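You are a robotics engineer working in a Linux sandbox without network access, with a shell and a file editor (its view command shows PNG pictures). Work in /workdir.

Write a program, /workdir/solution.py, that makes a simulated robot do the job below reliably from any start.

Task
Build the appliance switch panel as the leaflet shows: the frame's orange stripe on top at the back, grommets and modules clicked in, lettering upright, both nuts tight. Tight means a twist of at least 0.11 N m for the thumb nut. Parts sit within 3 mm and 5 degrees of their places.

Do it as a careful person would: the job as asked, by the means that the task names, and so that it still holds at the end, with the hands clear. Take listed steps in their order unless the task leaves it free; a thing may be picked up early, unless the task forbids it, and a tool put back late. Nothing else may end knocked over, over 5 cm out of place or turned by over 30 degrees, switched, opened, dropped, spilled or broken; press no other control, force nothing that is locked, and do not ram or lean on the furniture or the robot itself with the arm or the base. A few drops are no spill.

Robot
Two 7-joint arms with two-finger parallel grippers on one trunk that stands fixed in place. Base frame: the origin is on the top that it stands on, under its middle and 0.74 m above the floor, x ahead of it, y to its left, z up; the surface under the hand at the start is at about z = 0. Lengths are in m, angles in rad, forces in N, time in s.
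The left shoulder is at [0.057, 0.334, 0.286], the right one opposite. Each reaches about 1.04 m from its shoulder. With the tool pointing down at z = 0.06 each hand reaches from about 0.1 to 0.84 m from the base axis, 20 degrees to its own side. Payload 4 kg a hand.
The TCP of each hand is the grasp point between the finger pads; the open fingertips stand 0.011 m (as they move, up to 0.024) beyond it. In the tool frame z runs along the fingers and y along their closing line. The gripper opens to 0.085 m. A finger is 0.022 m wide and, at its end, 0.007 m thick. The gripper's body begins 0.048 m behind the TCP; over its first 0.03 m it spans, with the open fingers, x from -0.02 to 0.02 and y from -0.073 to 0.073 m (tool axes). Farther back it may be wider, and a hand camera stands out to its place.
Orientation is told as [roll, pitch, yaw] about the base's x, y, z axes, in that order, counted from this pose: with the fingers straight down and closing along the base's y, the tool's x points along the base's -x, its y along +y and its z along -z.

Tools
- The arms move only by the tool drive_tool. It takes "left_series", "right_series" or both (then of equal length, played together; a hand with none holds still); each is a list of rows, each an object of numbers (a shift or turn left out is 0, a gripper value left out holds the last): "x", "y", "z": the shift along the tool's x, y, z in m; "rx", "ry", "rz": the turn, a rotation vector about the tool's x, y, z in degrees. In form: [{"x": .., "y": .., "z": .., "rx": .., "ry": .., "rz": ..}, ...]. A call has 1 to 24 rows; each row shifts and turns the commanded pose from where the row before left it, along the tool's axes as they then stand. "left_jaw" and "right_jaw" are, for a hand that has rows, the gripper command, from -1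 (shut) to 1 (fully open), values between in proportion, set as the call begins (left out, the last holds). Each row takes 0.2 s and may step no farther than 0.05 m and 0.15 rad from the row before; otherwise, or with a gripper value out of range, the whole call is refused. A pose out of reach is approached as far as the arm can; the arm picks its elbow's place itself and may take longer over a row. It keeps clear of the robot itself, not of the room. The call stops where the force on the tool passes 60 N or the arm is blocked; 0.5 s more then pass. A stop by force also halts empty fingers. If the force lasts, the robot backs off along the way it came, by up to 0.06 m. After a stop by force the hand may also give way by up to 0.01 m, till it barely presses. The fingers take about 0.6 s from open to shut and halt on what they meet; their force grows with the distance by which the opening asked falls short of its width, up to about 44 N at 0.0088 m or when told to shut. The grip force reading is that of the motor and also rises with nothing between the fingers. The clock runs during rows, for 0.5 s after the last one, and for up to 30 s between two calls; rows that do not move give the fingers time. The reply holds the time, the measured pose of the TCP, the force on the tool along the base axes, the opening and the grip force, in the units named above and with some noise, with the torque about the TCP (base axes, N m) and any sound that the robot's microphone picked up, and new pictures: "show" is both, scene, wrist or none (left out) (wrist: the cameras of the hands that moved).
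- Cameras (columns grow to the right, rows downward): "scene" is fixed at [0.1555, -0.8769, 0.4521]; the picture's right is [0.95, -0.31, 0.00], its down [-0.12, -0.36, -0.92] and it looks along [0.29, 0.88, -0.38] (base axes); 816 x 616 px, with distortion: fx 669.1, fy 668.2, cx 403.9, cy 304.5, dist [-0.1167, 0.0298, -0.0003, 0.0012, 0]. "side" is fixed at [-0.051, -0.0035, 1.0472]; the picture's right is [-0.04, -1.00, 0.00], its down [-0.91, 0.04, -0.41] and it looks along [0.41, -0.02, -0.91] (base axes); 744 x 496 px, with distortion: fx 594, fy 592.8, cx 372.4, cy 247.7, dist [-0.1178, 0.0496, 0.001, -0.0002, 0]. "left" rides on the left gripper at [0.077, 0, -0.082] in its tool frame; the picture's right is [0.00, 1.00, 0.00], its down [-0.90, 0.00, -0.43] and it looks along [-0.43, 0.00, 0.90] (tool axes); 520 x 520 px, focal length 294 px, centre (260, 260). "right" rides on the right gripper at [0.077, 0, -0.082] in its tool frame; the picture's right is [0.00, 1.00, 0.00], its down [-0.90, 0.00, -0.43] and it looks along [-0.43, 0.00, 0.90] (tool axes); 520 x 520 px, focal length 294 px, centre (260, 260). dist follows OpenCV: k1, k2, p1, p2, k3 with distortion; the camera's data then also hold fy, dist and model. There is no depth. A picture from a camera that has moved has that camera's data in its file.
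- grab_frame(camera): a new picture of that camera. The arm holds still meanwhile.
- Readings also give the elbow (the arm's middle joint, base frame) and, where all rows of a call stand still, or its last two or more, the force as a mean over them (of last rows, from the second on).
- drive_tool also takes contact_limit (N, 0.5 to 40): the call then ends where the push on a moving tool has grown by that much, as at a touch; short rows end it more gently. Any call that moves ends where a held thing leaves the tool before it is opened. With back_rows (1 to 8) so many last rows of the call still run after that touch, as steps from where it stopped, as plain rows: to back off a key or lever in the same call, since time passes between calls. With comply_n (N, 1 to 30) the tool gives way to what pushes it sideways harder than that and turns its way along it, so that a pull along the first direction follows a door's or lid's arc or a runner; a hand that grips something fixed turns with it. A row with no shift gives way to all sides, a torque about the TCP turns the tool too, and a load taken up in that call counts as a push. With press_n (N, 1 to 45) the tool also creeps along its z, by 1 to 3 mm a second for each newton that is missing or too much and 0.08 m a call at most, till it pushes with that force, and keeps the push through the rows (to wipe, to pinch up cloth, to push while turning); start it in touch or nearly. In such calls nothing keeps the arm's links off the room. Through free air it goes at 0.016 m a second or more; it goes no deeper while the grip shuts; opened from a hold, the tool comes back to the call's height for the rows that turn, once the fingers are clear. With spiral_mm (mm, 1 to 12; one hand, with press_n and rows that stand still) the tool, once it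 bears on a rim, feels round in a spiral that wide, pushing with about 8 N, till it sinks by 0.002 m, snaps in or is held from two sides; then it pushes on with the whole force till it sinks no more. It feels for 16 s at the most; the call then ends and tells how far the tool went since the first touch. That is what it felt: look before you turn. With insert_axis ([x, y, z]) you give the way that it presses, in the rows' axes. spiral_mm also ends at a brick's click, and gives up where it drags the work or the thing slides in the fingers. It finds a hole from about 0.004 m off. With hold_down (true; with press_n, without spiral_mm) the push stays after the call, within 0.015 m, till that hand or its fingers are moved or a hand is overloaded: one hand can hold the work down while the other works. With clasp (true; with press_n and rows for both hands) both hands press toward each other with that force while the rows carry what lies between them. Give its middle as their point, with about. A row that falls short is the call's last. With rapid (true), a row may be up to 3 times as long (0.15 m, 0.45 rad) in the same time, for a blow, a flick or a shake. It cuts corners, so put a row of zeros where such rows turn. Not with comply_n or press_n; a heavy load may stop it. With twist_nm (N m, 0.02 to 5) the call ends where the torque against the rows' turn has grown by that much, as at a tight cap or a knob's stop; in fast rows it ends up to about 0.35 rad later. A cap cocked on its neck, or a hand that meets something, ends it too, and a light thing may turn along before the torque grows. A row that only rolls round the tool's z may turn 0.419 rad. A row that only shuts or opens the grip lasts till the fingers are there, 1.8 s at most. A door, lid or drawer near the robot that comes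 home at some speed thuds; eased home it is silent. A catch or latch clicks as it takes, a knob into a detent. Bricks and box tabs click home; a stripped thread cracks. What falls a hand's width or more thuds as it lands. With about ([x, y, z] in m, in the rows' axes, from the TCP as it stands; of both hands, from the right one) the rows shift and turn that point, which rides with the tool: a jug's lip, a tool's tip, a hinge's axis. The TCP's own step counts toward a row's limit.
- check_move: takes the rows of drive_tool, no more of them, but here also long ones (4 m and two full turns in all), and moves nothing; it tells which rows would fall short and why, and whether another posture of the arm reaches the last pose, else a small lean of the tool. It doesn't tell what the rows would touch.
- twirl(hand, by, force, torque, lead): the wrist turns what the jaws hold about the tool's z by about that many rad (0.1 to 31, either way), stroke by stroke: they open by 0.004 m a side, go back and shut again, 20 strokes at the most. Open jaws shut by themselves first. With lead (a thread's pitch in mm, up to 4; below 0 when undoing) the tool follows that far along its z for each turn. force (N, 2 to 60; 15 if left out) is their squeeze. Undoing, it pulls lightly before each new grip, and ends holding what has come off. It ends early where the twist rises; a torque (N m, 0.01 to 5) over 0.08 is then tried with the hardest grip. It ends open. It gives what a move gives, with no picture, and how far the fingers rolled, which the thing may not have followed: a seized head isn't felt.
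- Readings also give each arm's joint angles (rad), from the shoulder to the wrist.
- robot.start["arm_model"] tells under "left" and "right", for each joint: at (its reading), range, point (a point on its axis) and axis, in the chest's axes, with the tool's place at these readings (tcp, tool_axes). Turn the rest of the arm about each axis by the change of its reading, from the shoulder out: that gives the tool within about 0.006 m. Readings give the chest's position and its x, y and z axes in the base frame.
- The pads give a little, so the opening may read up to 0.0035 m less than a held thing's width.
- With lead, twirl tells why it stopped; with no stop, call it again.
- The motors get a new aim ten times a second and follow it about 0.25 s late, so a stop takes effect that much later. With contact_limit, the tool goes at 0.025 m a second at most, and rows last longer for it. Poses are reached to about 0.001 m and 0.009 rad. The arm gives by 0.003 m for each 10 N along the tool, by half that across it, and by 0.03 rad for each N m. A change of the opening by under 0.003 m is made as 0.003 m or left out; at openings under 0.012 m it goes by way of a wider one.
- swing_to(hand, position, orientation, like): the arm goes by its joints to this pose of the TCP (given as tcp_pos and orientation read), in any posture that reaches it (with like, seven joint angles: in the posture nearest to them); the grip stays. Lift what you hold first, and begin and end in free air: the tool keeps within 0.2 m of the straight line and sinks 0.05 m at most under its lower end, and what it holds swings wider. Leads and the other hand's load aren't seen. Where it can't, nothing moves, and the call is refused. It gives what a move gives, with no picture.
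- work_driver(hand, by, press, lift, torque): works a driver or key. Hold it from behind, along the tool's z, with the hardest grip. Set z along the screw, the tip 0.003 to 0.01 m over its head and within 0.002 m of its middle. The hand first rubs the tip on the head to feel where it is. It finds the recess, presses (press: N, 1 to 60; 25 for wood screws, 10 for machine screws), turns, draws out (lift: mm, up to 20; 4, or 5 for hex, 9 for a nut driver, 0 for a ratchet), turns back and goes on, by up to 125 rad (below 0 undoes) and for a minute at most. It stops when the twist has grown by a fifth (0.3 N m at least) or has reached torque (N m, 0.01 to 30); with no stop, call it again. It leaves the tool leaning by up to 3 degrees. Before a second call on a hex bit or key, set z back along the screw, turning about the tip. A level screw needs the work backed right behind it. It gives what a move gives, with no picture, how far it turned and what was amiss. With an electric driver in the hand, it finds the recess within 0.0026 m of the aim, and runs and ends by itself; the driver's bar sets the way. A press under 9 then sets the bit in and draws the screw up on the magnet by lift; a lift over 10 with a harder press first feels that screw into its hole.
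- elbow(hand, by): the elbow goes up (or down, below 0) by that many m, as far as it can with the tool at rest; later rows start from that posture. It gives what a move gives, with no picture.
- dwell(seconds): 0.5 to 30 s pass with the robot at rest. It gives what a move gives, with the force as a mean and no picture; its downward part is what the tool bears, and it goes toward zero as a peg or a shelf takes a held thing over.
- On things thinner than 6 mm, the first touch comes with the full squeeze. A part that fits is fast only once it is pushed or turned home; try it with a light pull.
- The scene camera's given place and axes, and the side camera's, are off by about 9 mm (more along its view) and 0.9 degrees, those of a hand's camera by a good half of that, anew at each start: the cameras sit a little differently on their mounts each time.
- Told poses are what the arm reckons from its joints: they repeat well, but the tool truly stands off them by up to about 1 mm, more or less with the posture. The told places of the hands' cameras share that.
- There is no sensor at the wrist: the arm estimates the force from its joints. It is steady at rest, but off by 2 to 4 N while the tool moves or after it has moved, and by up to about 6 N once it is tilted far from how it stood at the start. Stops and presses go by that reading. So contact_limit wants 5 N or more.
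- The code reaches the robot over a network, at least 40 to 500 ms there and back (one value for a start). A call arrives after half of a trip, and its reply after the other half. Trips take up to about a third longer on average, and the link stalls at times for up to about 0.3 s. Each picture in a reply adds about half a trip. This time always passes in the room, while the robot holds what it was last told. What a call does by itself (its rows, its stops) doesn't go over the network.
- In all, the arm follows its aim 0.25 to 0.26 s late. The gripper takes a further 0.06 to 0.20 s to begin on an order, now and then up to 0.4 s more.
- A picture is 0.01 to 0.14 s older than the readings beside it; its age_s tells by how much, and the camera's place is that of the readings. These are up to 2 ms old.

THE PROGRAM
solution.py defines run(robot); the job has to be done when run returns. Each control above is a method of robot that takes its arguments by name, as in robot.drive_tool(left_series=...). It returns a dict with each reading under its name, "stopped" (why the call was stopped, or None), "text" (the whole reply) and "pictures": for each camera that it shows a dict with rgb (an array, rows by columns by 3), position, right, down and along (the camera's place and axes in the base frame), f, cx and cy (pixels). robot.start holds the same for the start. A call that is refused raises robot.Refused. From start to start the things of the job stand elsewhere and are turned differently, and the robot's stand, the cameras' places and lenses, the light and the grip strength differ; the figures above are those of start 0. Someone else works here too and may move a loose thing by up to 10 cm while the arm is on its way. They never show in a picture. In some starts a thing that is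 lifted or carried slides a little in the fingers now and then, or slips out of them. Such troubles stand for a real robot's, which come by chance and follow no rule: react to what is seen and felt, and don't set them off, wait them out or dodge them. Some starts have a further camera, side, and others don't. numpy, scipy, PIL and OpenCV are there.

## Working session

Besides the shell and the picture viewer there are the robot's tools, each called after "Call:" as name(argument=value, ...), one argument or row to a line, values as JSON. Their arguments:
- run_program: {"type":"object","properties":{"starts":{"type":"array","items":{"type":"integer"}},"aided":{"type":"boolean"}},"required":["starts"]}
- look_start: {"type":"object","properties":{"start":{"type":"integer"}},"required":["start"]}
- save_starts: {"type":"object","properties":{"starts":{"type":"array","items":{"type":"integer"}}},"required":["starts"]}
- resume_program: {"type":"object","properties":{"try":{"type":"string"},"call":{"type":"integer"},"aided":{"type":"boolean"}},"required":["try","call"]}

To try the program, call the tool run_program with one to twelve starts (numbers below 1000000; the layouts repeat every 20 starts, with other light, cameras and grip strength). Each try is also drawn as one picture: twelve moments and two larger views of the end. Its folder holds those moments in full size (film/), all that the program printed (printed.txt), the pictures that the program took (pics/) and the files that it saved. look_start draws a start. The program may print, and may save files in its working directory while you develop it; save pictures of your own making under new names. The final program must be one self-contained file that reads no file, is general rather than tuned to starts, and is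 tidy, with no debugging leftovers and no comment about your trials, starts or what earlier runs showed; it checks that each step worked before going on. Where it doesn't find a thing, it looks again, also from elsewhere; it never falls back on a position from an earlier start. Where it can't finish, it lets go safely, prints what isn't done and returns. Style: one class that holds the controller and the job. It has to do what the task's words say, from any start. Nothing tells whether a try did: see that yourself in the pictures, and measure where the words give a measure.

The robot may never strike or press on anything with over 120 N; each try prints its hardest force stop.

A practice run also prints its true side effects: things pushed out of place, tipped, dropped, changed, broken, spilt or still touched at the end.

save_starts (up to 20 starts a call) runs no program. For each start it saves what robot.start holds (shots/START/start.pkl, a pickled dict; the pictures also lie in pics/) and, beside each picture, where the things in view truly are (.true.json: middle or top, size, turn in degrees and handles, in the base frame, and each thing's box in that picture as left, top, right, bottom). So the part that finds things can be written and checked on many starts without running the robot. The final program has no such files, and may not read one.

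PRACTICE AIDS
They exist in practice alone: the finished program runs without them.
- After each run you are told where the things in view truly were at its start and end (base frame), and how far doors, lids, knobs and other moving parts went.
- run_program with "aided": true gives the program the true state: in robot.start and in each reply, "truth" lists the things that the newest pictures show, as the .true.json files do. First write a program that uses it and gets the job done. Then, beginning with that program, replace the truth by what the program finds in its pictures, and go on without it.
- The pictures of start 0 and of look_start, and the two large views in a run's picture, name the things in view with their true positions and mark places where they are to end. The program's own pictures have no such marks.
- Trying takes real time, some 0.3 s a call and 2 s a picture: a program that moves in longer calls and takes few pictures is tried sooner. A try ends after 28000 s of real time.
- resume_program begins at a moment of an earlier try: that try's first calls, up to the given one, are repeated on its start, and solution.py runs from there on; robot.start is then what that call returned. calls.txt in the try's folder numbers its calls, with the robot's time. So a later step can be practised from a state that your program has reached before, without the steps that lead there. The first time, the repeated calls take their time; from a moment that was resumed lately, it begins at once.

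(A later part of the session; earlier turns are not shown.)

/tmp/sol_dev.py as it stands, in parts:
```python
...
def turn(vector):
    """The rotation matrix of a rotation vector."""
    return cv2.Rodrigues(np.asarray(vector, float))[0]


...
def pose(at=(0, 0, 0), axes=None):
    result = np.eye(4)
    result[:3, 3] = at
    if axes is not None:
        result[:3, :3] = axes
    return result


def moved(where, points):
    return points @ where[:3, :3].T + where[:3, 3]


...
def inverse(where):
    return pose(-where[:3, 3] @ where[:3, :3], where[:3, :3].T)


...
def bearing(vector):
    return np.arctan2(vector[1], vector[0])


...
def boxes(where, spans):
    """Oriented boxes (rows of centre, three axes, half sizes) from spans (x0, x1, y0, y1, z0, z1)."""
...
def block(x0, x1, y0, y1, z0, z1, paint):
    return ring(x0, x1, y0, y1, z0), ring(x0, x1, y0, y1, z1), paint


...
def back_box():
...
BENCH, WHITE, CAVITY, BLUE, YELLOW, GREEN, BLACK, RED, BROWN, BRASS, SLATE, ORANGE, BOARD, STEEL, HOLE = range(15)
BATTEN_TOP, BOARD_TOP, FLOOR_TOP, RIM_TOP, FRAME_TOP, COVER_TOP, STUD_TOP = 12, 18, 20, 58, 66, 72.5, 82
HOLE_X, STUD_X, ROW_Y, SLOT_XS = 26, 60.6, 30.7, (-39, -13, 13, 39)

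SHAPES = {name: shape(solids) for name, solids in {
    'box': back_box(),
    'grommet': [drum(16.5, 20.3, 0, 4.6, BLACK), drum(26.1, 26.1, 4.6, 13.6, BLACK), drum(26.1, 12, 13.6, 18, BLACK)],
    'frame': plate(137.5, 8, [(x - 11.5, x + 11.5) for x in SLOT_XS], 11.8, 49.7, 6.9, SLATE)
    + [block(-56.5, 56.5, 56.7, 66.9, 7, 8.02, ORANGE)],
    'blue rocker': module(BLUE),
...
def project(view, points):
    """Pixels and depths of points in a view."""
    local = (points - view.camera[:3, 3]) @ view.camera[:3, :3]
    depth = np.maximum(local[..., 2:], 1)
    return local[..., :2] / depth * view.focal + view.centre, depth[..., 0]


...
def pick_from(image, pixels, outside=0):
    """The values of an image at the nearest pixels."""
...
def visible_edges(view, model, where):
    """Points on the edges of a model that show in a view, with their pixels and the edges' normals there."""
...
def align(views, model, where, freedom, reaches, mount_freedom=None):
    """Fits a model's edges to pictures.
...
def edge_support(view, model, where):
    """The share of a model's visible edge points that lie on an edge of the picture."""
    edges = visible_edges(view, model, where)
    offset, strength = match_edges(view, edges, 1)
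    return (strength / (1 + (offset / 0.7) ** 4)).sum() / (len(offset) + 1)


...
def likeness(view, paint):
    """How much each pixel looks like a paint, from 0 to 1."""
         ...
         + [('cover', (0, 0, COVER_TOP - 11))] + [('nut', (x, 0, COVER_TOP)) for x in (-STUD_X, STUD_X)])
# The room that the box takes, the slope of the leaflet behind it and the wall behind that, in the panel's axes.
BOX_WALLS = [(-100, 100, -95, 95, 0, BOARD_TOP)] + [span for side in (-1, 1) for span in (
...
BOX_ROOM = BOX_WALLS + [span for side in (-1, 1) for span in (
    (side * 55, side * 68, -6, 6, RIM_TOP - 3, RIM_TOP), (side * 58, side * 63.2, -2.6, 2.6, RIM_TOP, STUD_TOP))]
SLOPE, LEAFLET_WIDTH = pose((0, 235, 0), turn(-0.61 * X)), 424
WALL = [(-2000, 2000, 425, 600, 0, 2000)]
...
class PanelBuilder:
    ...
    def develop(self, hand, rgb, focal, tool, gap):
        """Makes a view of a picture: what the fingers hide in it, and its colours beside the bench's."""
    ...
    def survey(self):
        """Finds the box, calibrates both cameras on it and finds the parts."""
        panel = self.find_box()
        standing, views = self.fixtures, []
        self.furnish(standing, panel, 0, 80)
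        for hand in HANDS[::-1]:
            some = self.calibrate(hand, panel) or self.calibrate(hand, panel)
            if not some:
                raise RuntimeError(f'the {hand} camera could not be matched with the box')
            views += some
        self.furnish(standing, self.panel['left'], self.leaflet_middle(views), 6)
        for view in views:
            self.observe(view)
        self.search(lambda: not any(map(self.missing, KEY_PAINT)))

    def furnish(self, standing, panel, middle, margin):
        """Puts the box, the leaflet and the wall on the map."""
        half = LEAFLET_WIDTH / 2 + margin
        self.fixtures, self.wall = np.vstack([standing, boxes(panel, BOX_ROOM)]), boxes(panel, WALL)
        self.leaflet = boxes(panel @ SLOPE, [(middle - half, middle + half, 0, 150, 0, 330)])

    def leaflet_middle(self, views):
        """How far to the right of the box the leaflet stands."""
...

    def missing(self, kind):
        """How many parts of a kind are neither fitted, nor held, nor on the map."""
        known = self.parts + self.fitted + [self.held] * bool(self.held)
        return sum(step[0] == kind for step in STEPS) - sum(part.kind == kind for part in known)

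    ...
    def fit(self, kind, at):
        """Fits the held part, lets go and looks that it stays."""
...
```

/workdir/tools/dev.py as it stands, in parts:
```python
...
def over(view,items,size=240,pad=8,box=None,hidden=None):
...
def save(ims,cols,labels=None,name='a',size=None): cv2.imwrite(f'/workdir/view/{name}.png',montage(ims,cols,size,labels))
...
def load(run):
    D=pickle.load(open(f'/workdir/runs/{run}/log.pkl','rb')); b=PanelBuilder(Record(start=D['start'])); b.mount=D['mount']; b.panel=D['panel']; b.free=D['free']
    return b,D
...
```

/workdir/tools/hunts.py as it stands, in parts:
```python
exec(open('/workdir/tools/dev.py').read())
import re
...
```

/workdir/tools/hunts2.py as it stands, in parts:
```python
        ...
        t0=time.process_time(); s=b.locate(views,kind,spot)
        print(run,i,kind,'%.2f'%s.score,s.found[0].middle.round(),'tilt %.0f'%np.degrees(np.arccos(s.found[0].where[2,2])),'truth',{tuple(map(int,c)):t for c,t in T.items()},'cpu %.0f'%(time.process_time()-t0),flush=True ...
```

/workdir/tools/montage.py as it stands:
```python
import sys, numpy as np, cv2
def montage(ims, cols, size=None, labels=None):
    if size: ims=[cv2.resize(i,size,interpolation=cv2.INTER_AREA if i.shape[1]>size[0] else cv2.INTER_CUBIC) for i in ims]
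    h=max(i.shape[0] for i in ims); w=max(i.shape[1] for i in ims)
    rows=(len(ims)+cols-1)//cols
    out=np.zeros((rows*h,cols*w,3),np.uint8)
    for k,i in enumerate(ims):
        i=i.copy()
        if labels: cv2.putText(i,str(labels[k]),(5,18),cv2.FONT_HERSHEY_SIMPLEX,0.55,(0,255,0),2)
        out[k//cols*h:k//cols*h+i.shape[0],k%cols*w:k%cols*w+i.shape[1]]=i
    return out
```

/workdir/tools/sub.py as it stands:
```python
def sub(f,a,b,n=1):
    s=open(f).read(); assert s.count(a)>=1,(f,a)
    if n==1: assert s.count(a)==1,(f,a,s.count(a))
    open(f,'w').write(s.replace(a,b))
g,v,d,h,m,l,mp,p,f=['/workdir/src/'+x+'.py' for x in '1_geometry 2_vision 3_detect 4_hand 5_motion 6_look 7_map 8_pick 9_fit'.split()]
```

```bash
cd /workdir; export OMP_NUM_THREADS=1; cat > /tmp/e6.py <<'EOF'
exec(open('/workdir/tools/sub.py').read())
sub(g,"HOLE_X, STUD_X, ROW_Y, SLOT_XS = 26, 60.6, 30.7, (-39, -13, 13, 39)","HOLE_X, STUD_X, ROW_Y, SLOT_XS, LEAFLET_WIDTH = 26, 60.6, 30.7, (-39, -13, 13, 39), 424")
sub(g,"    'box': back_box(),\n","    'box': back_box(),\n    'leaflet': [block(-LEAFLET_WIDTH / 2, LEAFLET_WIDTH / 2, 0, 2, 3, 305, WHITE)],\n")
sub(h,"# The room that the box takes, the slope of the leaflet behind it and the wall behind that, in the panel's axes.","# The room that the box takes, about where the leaflet leans behind it, and the wall behind that, in the panel's axes.")
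sub(h,"SLOPE, LEAFLET_WIDTH = pose((0, 235, 0), turn(-0.61 * X)), 424","SLOPE = pose((0, 235, 0), turn(-np.radians(30) * X))")
sub(mp,"self.furnish(standing, panel, 0, 80)","self.furnish(standing, panel, panel @ SLOPE, 130, 25)")
sub(mp,"self.furnish(standing, self.panel['left'], self.leaflet_middle(views), 6)","self.furnish(standing, self.panel['left'], *self.find_leaflet(views))")
s=open(mp).read(); i=s.index('    def furnish'); j=s.index('    def missing')
s=s[:i]+'''    def furnish(self, standing, panel, leaflet, beside, before):
        """Puts the box, the wall and the leaflet on the map, the latter with margins beside and before it."""
        half = LEAFLET_WIDTH / 2 + beside
        self.fixtures, self.wall = np.vstack([standing, boxes(panel, BOX_ROOM)]), boxes(panel, WALL)
        self.leaflet = boxes(leaflet, [(-half, half, -before, 150, 0, 330)])

    def find_leaflet(self, views):
        """The leaflet's pose, by its colours and then by its edges, and the margins that it wants."""
        model, slope, xs = SHAPES['leaflet'], self.panel['left'] @ SLOPE, np.arange(-360, 361, 2.0)
        points = moved(slope, np.stack(np.meshgrid(xs, 0, np.arange(6, 90, 4.0), indexing='ij'), 3)[:, 0])
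        paper = np.zeros(len(xs))
        for view in views:
            pixels, depth = project(view, points)
            printed = np.maximum(likeness(view, WHITE), likeness(view, BRASS)) - likeness(view, BENCH)
            paper += (pick_from(printed * ~view.hidden, pixels) * (depth > 1)).sum(1)
        span = LEAFLET_WIDTH // 2 + 1
        middle = xs[np.convolve(paper, np.ones(span), 'valid').argmax() + span // 2]
        fits = []
        for x, y in product((-20, 0, 20), (-30, -15, 0, 15)):
            start = self.panel['left'] @ pose((middle + x, y, 0)) @ SLOPE
            where = align(views, model, start, np.diag([0.002, 0.002, 0.05, 10, 10, 0.2]), (12, 8, 5, 3, 2, 1))
            fits.append((np.percentile([edge_support(view, model, where) for view in views], 70), where))
        support, where = max(fits, key=lambda fit: fit[0])
        return (where, 6, 3) if support > 0.5 else (slope @ pose(middle * X), 25, 25)

'''+s[j:]
open(mp,'w').write(s)
EOF
python3 /tmp/e6.py; cat > /tmp/a7.py <<'EOF'
exec(open('/workdir/tools/dev.py').read())
M=SHAPES['leaflet']; ims=[];L=[]; out={}
for run in sys.argv[1:]:
    b,D=load(run); P=b.panel['left']; b.parts=[]; b.fitted=[]
    n=[i for i,l in enumerate(D['log']) if l['state']['parts']][0]
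    V=[b.develop(l['hand'],cv2.imdecode(l['png'],1),l['focal'],l['tool'],l['gap']) for l in D['log'][max(n-10,1):n]]
    t0=time.process_time(); W,*m=b.find_leaflet(V); Q=inverse(P)@W; out[run]=W
    print(run,m,Q[:3,3].round(),'yaw %.1f'%np.degrees(bearing(Q[:3,0])),np.sort([edge_support(v,M,W) for v in V])[2:],'cpu %.0f'%(time.process_time()-t0),flush=True)
    v=max(V,key=lambda v:len(visible_edges(v,M,W).points)); ims.append(over(v,[(M,W)],300,box=(260,260,520))); L.append(run[4:])
save(ims,5,L); pickle.dump(out,open('/workdir/tools/leaflets.pkl','wb'))
EOF
python3 /tmp/a7.py 027_start{40,41,44,46,27,31,32,33,35,37,38,39} 025_start{2,23,5,9,16} 026_start{28,30,34}
```

```text
027_start40 [6, 3] [-29. 236.   0.] yaw 0.5 [0.   0.   0.64 0.65 0.77 0.89 0.94 0.96] cpu 1
027_start41 [6, 3] [-58. 235.   0.] yaw 0.1 [0.   0.   0.   0.43 0.54 0.87 0.91 0.96] cpu 1
027_start44 [6, 3] [-50. 234.   0.] yaw -0.2 [0.   0.   0.16 0.41 0.52 0.83 0.84 0.9 ] cpu 1
027_start46 [6, 3] [-133.  227.    0.] yaw 1.7 [0.   0.   0.4  0.51 0.61 0.67 0.69 0.9 ] cpu 1
027_start27 [25, 25] [-20. 235.  -0.] yaw -0.0 [0.   0.   0.06 0.16 0.23 0.23 0.28 0.47] cpu 1
027_start31 [6, 3] [-43. 240.   0.] yaw -0.4 [0.   0.   0.24 0.36 0.86 0.88 0.88 0.89] cpu 1
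027_start32 [6, 3] [-70. 212.   0.] yaw 0.4 [0.07 0.1  0.31 0.46 0.66 0.84 0.94 0.97] cpu 1
027_start33 [25, 25] [-54. 235.  -0.] yaw -0.0 [0.   0.   0.   0.09 0.19 0.27 0.33 0.47] cpu 1
027_start35 [6, 3] [-39. 237.   0.] yaw 0.6 [0.   0.   0.35 0.46 0.66 0.7  0.71 0.91] cpu 1
027_start37 [6, 3] [-61. 238.   0.] yaw -1.4 [0.   0.   0.29 0.55 0.66 0.94 0.95 0.96] cpu 1
027_start38 [6, 3] [-19. 237.   0.] yaw 0.6 [0.   0.   0.51 0.6  0.66 0.76 0.82 0.95] cpu 1
027_start39 [25, 25] [-56. 235.  -0.] yaw -0.0 [0.   0.   0.   0.   0.13 0.31 0.37 0.57] cpu 1
025_start2 [6, 3] [-90. 244.   0.] yaw 0.5 [0.   0.   0.   0.37 0.67 0.71 0.92 0.97] cpu 1
025_start23 [6, 3] [ 37. 242.   0.] yaw -0.9 [0.   0.   0.26 0.49 0.57 0.65 0.8  0.95] cpu 1
025_start5 [6, 3] [-76. 239.   0.] yaw 0.0 [0.   0.   0.   0.3  0.47 0.68 0.7  0.82] cpu 1
025_start9 [6, 3] [  8. 239.   0.] yaw -1.1 [0.   0.   0.39 0.53 0.62 0.7  0.96 0.96] cpu 1
025_start16 [6, 3] [-29. 242.   0.] yaw -0.8 [0.01 0.09 0.52 0.54 0.66 0.7  0.75 0.8 ] cpu 1
026_start28 [6, 3] [-58. 232.   0.] yaw -3.1 [0.11 0.38 0.46 0.54 0.65 0.75 0.86 0.94] cpu 1
026_start30 [6, 3] [-114.  228.    0.] yaw -1.9 [0.   0.01 0.59 0.63 0.84 0.85 0.86 0.88] cpu 1
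026_start34 [6, 3] [-25. 238.   0.] yaw 1.0 [0.   0.   0.26 0.39 0.58 0.87 0.88 0.92] cpu 1
```

```bash
cd /workdir; ls; wc -l src/*.py; cat /tmp/a7.py
```

```text
__pycache__
pics
runs
shots
solution.py
src
start0
tools
view
   266 src/1_geometry.py
   149 src/2_vision.py
   306 src/3_detect.py
   252 src/4_hand.py
   241 src/5_motion.py
   106 src/6_look.py
   261 src/7_map.py
   255 src/8_pick.py
   219 src/9_fit.py
  2055 total
exec(open('/workdir/tools/dev.py').read())
M=SHAPES['leaflet']; ims=[];L=[]; out={}
for run in sys.argv[1:]:
    b,D=load(run); P=b.panel['left']; b.parts=[]; b.fitted=[]
    n=[i for i,l in enumerate(D['log']) if l['state']['parts']][0]
    V=[b.develop(l['hand'],cv2.imdecode(l['png'],1),l['focal'],l['tool'],l['gap']) for l in D['log'][max(n-10,1):n]]
    t0=time.process_time(); W,*m=b.find_leaflet(V); Q=inverse(P)@W; out[run]=W
    print(run,m,Q[:3,3].round(),'yaw %.1f'%np.degrees(bearing(Q[:3,0])),np.sort([edge_support(v,M,W) for v in V])[2:],'cpu %.0f'%(time.process_time()-t0),flush=True)
    v=max(V,key=lambda v:len(visible_edges(v,M,W).points)); ims.append(over(v,[(M,W)],300,box=(260,260,520))); L.append(run[4:])
save(ims,5,L); pickle.dump(out,open('/workdir/tools/leaflets.pkl','wb'))
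```

```bash
cd /workdir; cat src/1_*.py src/2_*.py
```

```text
"""Builds the appliance switch panel with two arms and their hand cameras.

Lengths are in mm and poses are 4 x 4 matrices, in the base frame unless said otherwise.
Panel axes: x to the right, y to the back (toward the leaflet), z up from the bench.
"""
from contextlib import suppress
from itertools import cycle, product
from types import SimpleNamespace as Record

import cv2
import numpy as np
from scipy.ndimage import gaussian_filter1d
from scipy.optimize import least_squares
from scipy.spatial.transform import Rotation

X, Y, Z = np.eye(3)
QUARTER = np.pi / 2
HALF_TURN = np.diag([-1.0, -1, 1, 1])


# ---------------------------------------------------------------- geometry

def turn(vector):
    """The rotation matrix of a rotation vector."""
    return cv2.Rodrigues(np.asarray(vector, float))[0]


def turn_vector(matrix):
    return Rotation.from_matrix(matrix).as_rotvec()


def pose(at=(0, 0, 0), axes=None):
    result = np.eye(4)
    result[:3, 3] = at
    if axes is not None:
        result[:3, :3] = axes
    return result


def moved(where, points):
    return points @ where[:3, :3].T + where[:3, 3]


def lifted(where, height):
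    return pose(height * Z) @ where


def inverse(where):
    return pose(-where[:3, 3] @ where[:3, :3], where[:3, :3].T)


def unit(vector):
    return vector / max(np.linalg.norm(vector), 1e-9)


def wrapped(angle):
    return (angle + np.pi) % (2 * np.pi) - np.pi


def bearing(vector):
    return np.arctan2(vector[1], vector[0])


def levelled(where):
    """A pose set down level on the bench."""
    return pose(where[:3, 3] * (1, 1, 0), turn(bearing(where[:3, 0]) * Z))


def apart(one, other):
    """The distance and the angle between two poses."""
    cosine = (np.trace(one[:3, :3].T @ other[:3, :3]) - 1) / 2
    return np.linalg.norm(one[:3, 3] - other[:3, 3]), np.arccos(np.clip(cosine, -1, 1))


def within(one, other, distance, angle):
    return all(np.less(apart(one, other), (distance, angle)))


def swing(start, end):
    """The shortest rotation vector that takes one direction into another."""
    axis = np.cross(start, end)
    return unit(axis) * np.arctan2(np.linalg.norm(axis), start @ end)


def boxes(where, spans):
    """Oriented boxes (rows of centre, three axes, half sizes) from spans (x0, x1, y0, y1, z0, z1)."""
    spans = np.array(spans, float).reshape(-1, 3, 2)
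    result = np.empty((len(spans), 5, 3))
    result[:, 0] = moved(where, spans.mean(2))
    result[:, 1:4] = where[:3, :3].T
    result[:, 4] = np.abs(spans[..., 1] - spans[..., 0]) / 2
    return result


def box_corners(box):
    signs = np.array([(i, j, k) for i in (-1, 1) for j in (-1, 1) for k in (-1, 1)])
    return box[0] + (signs * box[4]) @ box[1:4]


def half_heights(things):
    return (np.abs(things[:, 1:4, 2]) * things[:, 4]).sum(1)


def lowest(things):
    return (things[:, 0, 2] - half_heights(things)).min()


def distances(points, things):
    """How far each point is from each box."""
    local = np.einsum('ijk,jlk->ijl', points[:, None] - things[:, 0], things[:, 1:4])
    return np.linalg.norm(np.maximum(np.abs(local) - things[:, 4], 0), axis=2)


def clearance(ones, others, enough=30):
    """A lower bound of the distance between two sets of boxes; below 0 where they overlap."""
    reach = np.linalg.norm(ones[:, 4], axis=1)[:, None]
    local = np.einsum('ijk,jlk->ijl', ones[:, None, 0] - others[:, 0], others[:, 1:4])
    i, j = np.nonzero((np.abs(local) - others[:, 4]).max(2) < reach + enough)
    if not len(i):
        return enough
    a, b = ones[i], others[j]
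    crossed = np.cross(a[:, 1:4, None], b[:, None, 1:4]).reshape(-1, 9, 3)
    axes = np.concatenate([a[:, 1:4], b[:, 1:4], crossed], 1)
    length = np.linalg.norm(axes, axis=2)
    gap = np.abs(axes @ (a[:, 0] - b[:, 0])[..., None])
    for side in (a, b):
        gap -= np.abs(axes @ side[:, 1:4].transpose(0, 2, 1)) @ side[:, 4, :, None]
    gap = np.where(length > 1e-3, gap[..., 0] / np.maximum(length, 1e-3), -np.inf)
    return min(gap.max(1).min(), enough)


def keeps_clear(margins):
    """Whether the margins along a way stay above zero or, where it begins in a tight place, hardly shrink."""
    best = -np.inf
    for margin in margins:
        best = max(best, margin)
        if margin < min(best - 6, 0):
            return False
    return True


def in_the_way(things, eye, points):
    """For each point and each box, whether the box stands between an eye and the point."""
    start = np.einsum('jlk,jk->jl', things[:, 1:4], eye - things[:, 0])
    way = np.einsum('jlk,ik->ijl', things[:, 1:4], points - eye) + 1e-9
    one, other = (-things[:, 4] - start) / way, (things[:, 4] - start) / way
    return np.minimum(one, other).max(2).clip(0) < np.maximum(one, other).min(2).clip(None, 0.997)


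# ---------------------------------------------------------------- shapes of the things

def ring(x0, x1, y0, y1, z):
    return np.array([(x0, y0, z), (x1, y0, z), (x1, y1, z), (x0, y1, z)], float)


def block(x0, x1, y0, y1, z0, z1, paint):
    return ring(x0, x1, y0, y1, z0), ring(x0, x1, y0, y1, z1), paint


def slab(width, length, z0, z1, paint):
    return block(-width / 2, width / 2, -length / 2, length / 2, z0, z1, paint)


def drum(lower, upper, z0, z1, paint, x=0, sides=20):
    angle = np.arange(sides) * 2 * np.pi / sides
    circle = np.c_[np.cos(angle), np.sin(angle), 0 * angle] / 2
    return circle * lower + (x, 0, z0), circle * upper + (x, 0, z1), paint


def shape(solids):
    """Gathers convex solids, each two rings of corners and a paint, for ray casting and edge matching."""
    normals, offsets, edges, paints = [], [], [], []
    for low, high, paint in solids:
        ahead = np.roll(np.arange(len(low)), -1)
        caps = [np.cross(cap[1] - cap[0], cap[2] - cap[0]) for cap in (low, high)]
        normal = np.vstack([np.cross(high[ahead] - low, high - low[ahead])] + caps)
        anchor = np.vstack([low, low[0], high[0]])
        outward = np.sign(((anchor - (low + high).mean(0) / 2) * normal).sum(1))
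        normal *= (outward / np.linalg.norm(normal, axis=1))[:, None]
        normals.append(normal)
        offsets.append((normal * anchor).sum(1))
        edges.append(np.stack([np.vstack([low, high, low]), np.vstack([low[ahead], high[ahead], high])], 1))
        paints += [paint] * len(normal)
    corners = np.vstack(edges)[:, 0]
    counts = [len(offset) for offset in offsets]
    span = np.c_[corners.min(0), corners.max(0)]
    facets = np.unique(np.c_[np.rint(np.vstack(normals)), paints], axis=0, return_inverse=True)[1].ravel()
    pieces = [np.c_[some.min((0, 1)), some.max((0, 1))] for some in edges]
    return Record(normals=np.vstack(normals), offsets=np.concatenate(offsets), edges=np.vstack(edges), facets=facets,
                  first=np.cumsum([0] + counts[:-1]), owner=np.repeat(np.arange(len(counts)), counts),
                  paints=np.array(paints), corners=corners, pieces=pieces, span=span, middle=span.mean(1),
                  radius=np.linalg.norm(corners - span.mean(1), axis=1).max())


def cast(model, origin, rays):
    """The depth along each ray and the face that it meets (inf and -1 for none)."""
    slope = rays @ model.normals.T
    slope[slope == 0] = 1e-12
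    depth = (model.offsets - model.normals @ origin) / slope
    entry = np.where(slope < 0, depth, -np.inf)
    enter = np.maximum.reduceat(entry, model.first, axis=1)
    leave = np.minimum.reduceat(np.where(slope > 0, depth, np.inf), model.first, axis=1)
    enter[(enter > leave) | (enter <= 0)] = np.inf
    nearest = enter.min(1)
    face = np.where(model.owner == enter.argmin(1)[:, None], entry, -np.inf).argmax(1)
    return nearest, np.where(np.isfinite(nearest), face, -1)


def plate(size, thickness, windows, near, far, hole, paint):
    """A square plate with two rows of windows and a square hole for each stud."""
    edge, half = size / 2, hole / 2
    cuts = [-edge] + [x for window in windows for x in window] + [edge]
    spans = [(half - STUD_X, STUD_X - half, -half, half)]
    for side in (-1, 1):
        spans += [(-edge, edge, side * far, side * edge), (-edge, edge, side * half, side * near),
                  (side * (STUD_X + half), side * edge, -half, half)]
        spans += [(x0, x1, side * near, side * far) for x0, x1 in zip(cuts[::2], cuts[1::2])]
    return [block(*span, 0, thickness, paint) for span in spans]


def module(paint):
    solids = [slab(21.3, 36, 0, 22, WHITE), slab(25, 42, 22, 24.5, WHITE), slab(24, 34, 24.5, 35.3, paint)]
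    if paint == WHITE:
        return solids + [slab(12.7, 24.8, 34, 35.32, CAVITY)]
    # The high end of the rocker, at -y, is the foot of its lettering.
    wedge = ring(-9.1, 9.1, -14, 14, 0) + np.outer([40.3, 40.3, 36.6, 36.6], Z)
    return solids + [(ring(-9.1, 9.1, -14, 14, 34), wedge, paint)]


def carrier(paint):
    return [slab(12, 24, 1, 29.5, paint), slab(12.04, 10.4, 6.5, 9.7, WHITE)] + [
        (ring(-6, 6, -12, 12, wide), ring(-4.5, 4.5, -10.5, 10.5, narrow), paint) for wide, narrow in ((1, 0), (29.5, 31))]


def back_box():
    solids = [slab(200, 190, 0, BOARD_TOP, BOARD), slab(139.7, 139.7, BOARD_TOP, FLOOR_TOP, STEEL)]
    for side in (-1, 1):
        solids += [block(side * 67.85, side * 69.85, -69.85, 69.85, BOARD_TOP, RIM_TOP, STEEL),
                   block(-69.85, 69.85, side * 67.85, side * 69.85, BOARD_TOP, RIM_TOP, STEEL),
                   block(side * 55.3, side * 67.85, -5.65, 5.65, RIM_TOP - 3, RIM_TOP, STEEL),
                   drum(20.7, 20.7, FLOOR_TOP - 1, FLOOR_TOP + 0.02, HOLE, side * HOLE_X),
                   drum(5, 5, RIM_TOP, STUD_TOP, BRASS, side * STUD_X, 10)]
    return solids


BENCH, WHITE, CAVITY, BLUE, YELLOW, GREEN, BLACK, RED, BROWN, BRASS, SLATE, ORANGE, BOARD, STEEL, HOLE = range(15)
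BATTEN_TOP, BOARD_TOP, FLOOR_TOP, RIM_TOP, FRAME_TOP, COVER_TOP, STUD_TOP = 12, 18, 20, 58, 66, 72.5, 82
HOLE_X, STUD_X, ROW_Y, SLOT_XS, LEAFLET_WIDTH = 26, 60.6, 30.7, (-39, -13, 13, 39), 424

SHAPES = {name: shape(solids) for name, solids in {
    'box': back_box(),
    'leaflet': [block(-LEAFLET_WIDTH / 2, LEAFLET_WIDTH / 2, 0, 2, 3, 305, WHITE)],
    'grommet': [drum(16.5, 20.3, 0, 4.6, BLACK), drum(26.1, 26.1, 4.6, 13.6, BLACK), drum(26.1, 12, 13.6, 18, BLACK)],
    'frame': plate(137.5, 8, [(x - 11.5, x + 11.5) for x in SLOT_XS], 11.8, 49.7, 6.9, SLATE)
    + [block(-56.5, 56.5, 56.7, 66.9, 7, 8.02, ORANGE)],
    'blue rocker': module(BLUE),
    'yellow rocker': module(YELLOW),
    'green rocker': module(GREEN),
    'black rocker': module(BLACK),
    'fuse module': module(WHITE),
    'brown carrier': carrier(BROWN),
    'red carrier': carrier(RED),
    'cover': plate(145.5, 11, [(-52.8, 52.8)], 12.1, 50.2, 8, BRASS),
    'nut': [drum(13, 15.5, 0, 1.5, BRASS), drum(15.5, 15.5, 1.5, 14, BRASS), drum(15.5, 10.2, 14, 17.6, BRASS),
            drum(5, 5, -0.02, 1, HOLE, sides=10)],
}.items()}


# ---------------------------------------------------------------- vision

def project(view, points):
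    """Pixels and depths of points in a view."""
    local = (points - view.camera[:3, 3]) @ view.camera[:3, :3]
    depth = np.maximum(local[..., 2:], 1)
    return local[..., :2] / depth * view.focal + view.centre, depth[..., 0]


def rays_through(view, pixels):
    """Rays of unit depth through pixels."""
    flat = (pixels - view.centre) / view.focal
    return flat @ view.camera[:3, :2].T + view.camera[:3, 2]


def ground(view, pixels, height):
    """Where the rays through pixels meet a level plane."""
    rays = rays_through(view, pixels)
    return view.camera[:3, 3] + rays * (height - view.camera[2, 3]) / np.minimum(rays[..., 2:], -0.05)


def render(view, model, where, pixels):
    """The depth and the face of a model at each pixel."""
    back = inverse(where)
    return cast(model, moved(back, view.camera[:3, 3]), rays_through(view, pixels) @ back[:3, :3].T)


def pick_from(image, pixels, outside=0):
    """The values of an image at the nearest pixels."""
    u, v = np.moveaxis(np.rint(pixels).astype(int), -1, 0)
    height, width = image.shape[:2]
    values = image[v.clip(0, height - 1), u.clip(0, width - 1)]
    values[(u < 0) | (v < 0) | (u >= width) | (v >= height)] = outside
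    return values


def footprint(view, things, margin=0):
    """The mask of the pixels that some boxes cover."""
    mask = np.zeros(view.rgb.shape[:2], np.uint8)
    for box in things:
        pixels, depth = project(view, box_corners(box))
        if (depth > 1).any():
            hull = cv2.convexHull(np.rint(pixels.clip(-2e4, 2e4)).astype(np.int32))
            cv2.fillConvexPoly(mask, hull, 1)
    return cv2.dilate(mask, np.ones((2 * margin + 1,) * 2, np.uint8)) > 0


def behind(view, things, model, where):
    """The same view, aware of those boxes that may stand in front of a model."""
    lines = [np.linspace(low - 8, high + 8, int((high - low) / 12) + 3) for low, high in model.span]
    points = moved(where, np.stack(np.meshgrid(*lines), 3).reshape(-1, 3))
    return Record(**{**vars(view), 'blockers': things[in_the_way(things, view.camera[:3, 3], points).any(0)]})


def out_of_sight(view, points, pixels):
    return pick_from(view.hidden, pixels, True) | in_the_way(view.blockers, view.camera[:3, 3], points).any(1)


def visible_edges(view, model, where):
    """Points on the edges of a model that show in a view, with their pixels and the edges' normals there."""
    ends = project(view, moved(where, model.edges))[0]
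    along = ends[:, 1] - ends[:, 0]
    length = np.linalg.norm(along, axis=1)
    spacing = np.clip(np.ptp(ends[:, 0], axis=0).max() / 25, 2, 9)
    count = np.clip(np.rint(length / spacing), 1, 60).astype(int) * (length > 0.8)
    count[0] = max(count[0], 1)
    edge = np.repeat(np.arange(len(count)), count)
    share = (np.arange(len(edge)) - np.repeat(np.cumsum(count) - count, count) + 0.5) / count[edge]
    points = model.edges[edge, 0] + (model.edges[edge, 1] - model.edges[edge, 0]) * share[:, None]
    pixels, depth = project(view, moved(where, points))
    normal = (along[edge] / np.maximum(length[edge, None], 1e-6))[:, ::-1] * (1, -1)
    (one, face), (two, other) = (render(view, model, where, pixels + normal * side) for side in (-0.05, 0.05))
    one, two = np.minimum(one, 1e6), np.minimum(two, 1e6)
    crease = (model.normals[face] * model.normals[other]).sum(1) < 0.8
    shows = (np.abs(one - two) > 1.5) | crease | (model.paints[face] != model.paints[other])
    shows &= (np.abs(np.minimum(one, two) - depth) < 0.4) & ~out_of_sight(view, moved(where, points), pixels)
    return Record(points=points[shows], pixels=pixels[shows], normal=normal[shows])


def match_edges(view, edges, reach):
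    """How far along its normal the picture's edge lies from each model edge point, and how clear it is."""
    if not len(edges.pixels):
        return np.zeros(0), np.zeros(0)
    steps = np.arange(-2 * reach - 2, 2 * reach + 2.01, 0.5)
    tangent = edges.normal[:, ::-1] * (1, -1)
    probes = (edges.pixels[:, None, None] + edges.normal[:, None, None] * steps[:, None, None]
              + tangent[:, None, None] * np.array([-1.2, 0, 1.2])[:, None]).astype(np.float32)
    profile = cv2.remap(view.rgb, probes.reshape(len(probes), -1, 2), None, cv2.INTER_LINEAR,
                        borderMode=cv2.BORDER_REPLICATE).reshape(*probes.shape[:3], 3).mean(2)
    slope = np.linalg.norm(gaussian_filter1d(profile, 1.2, axis=1, order=1), axis=2) * 2
    inner = slope[:, 1:-1]
    peaks = inner * ((inner >= slope[:, :-2]) & (inner > slope[:, 2:]))
    best = (np.sqrt(peaks) * np.exp(-steps[1:-1] ** 2 / (2 * reach ** 2))).argmax(1) + 1
    before, peak, after = (slope[np.arange(len(best)), best + k] for k in (-1, 0, 1))
    fine = np.clip((before - after) / np.minimum(before - 2 * peak + after, -1e-6), -1, 1) / 4
    return steps[best] + fine, np.clip(peak / 12, 0, 1)


def nudged(where, twist):
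    """A pose turned about its own origin and shifted, both along the base axes."""
    return pose(where[:3, 3] + twist[3:], turn(twist[:3]) @ where[:3, :3])


def align(views, model, where, freedom, reaches, mount_freedom=None):
    """Fits a model's edges to pictures.

    The rows of freedom are the twists by which the pose may be off, each about as large as is likely.
    With mount_freedom the seat of the views' camera is fitted too, and the views are corrected by it.
    """
    mount_freedom = np.zeros((0, 6)) if mount_freedom is None else mount_freedom
    split = len(freedom)
    total = np.zeros(split + len(mount_freedom))
    for reach in reaches:
        matches = []
        for view in views:
            edges = visible_edges(view, model, where)
            offset, strength = match_edges(view, edges, reach)
            matches.append((edges, edges.pixels + edges.normal * offset[:, None], strength))
        for _ in range(3):
            normal_matrix, gradient = np.eye(len(total)), total.copy()
            for view, (edges, target, strength) in zip(views, matches):
                points = moved(where, edges.points)
                pixels, depth = project(view, points)
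                error = ((pixels - target) * edges.normal).sum(1)
                slant = ((pixels - view.centre) * edges.normal).sum(1)
                pull = np.c_[edges.normal * view.focal, -slant] / depth[:, None]
                push = pull @ view.camera[:3, :3].T
                local = moved(inverse(view.camera), points)
                rows = np.c_[np.c_[np.cross(points - where[:3, 3], push), push] @ freedom.T,
                             -np.c_[np.cross(local, pull), pull] @ mount_freedom.T]
                scale = max(reach / 3, 0.3)
                weight = strength ** 2 / (1 + (error / scale) ** 2) / (3 * scale) ** 2
                normal_matrix += rows.T @ (rows * weight[:, None])
                gradient += rows.T @ (error * weight)
            step = -np.linalg.solve(normal_matrix, gradient)
            total += step
            where = nudged(where, step[:split] @ freedom)
            for view in views:
                view.camera = view.camera @ nudged(np.eye(4), step[split:] @ mount_freedom)
    return where


def edge_support(view, model, where):
    """The share of a model's visible edge points that lie on an edge of the picture."""
    edges = visible_edges(view, model, where)
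    offset, strength = match_edges(view, edges, 1)
    return (strength / (1 + (offset / 0.7) ** 4)).sum() / (len(offset) + 1)
```

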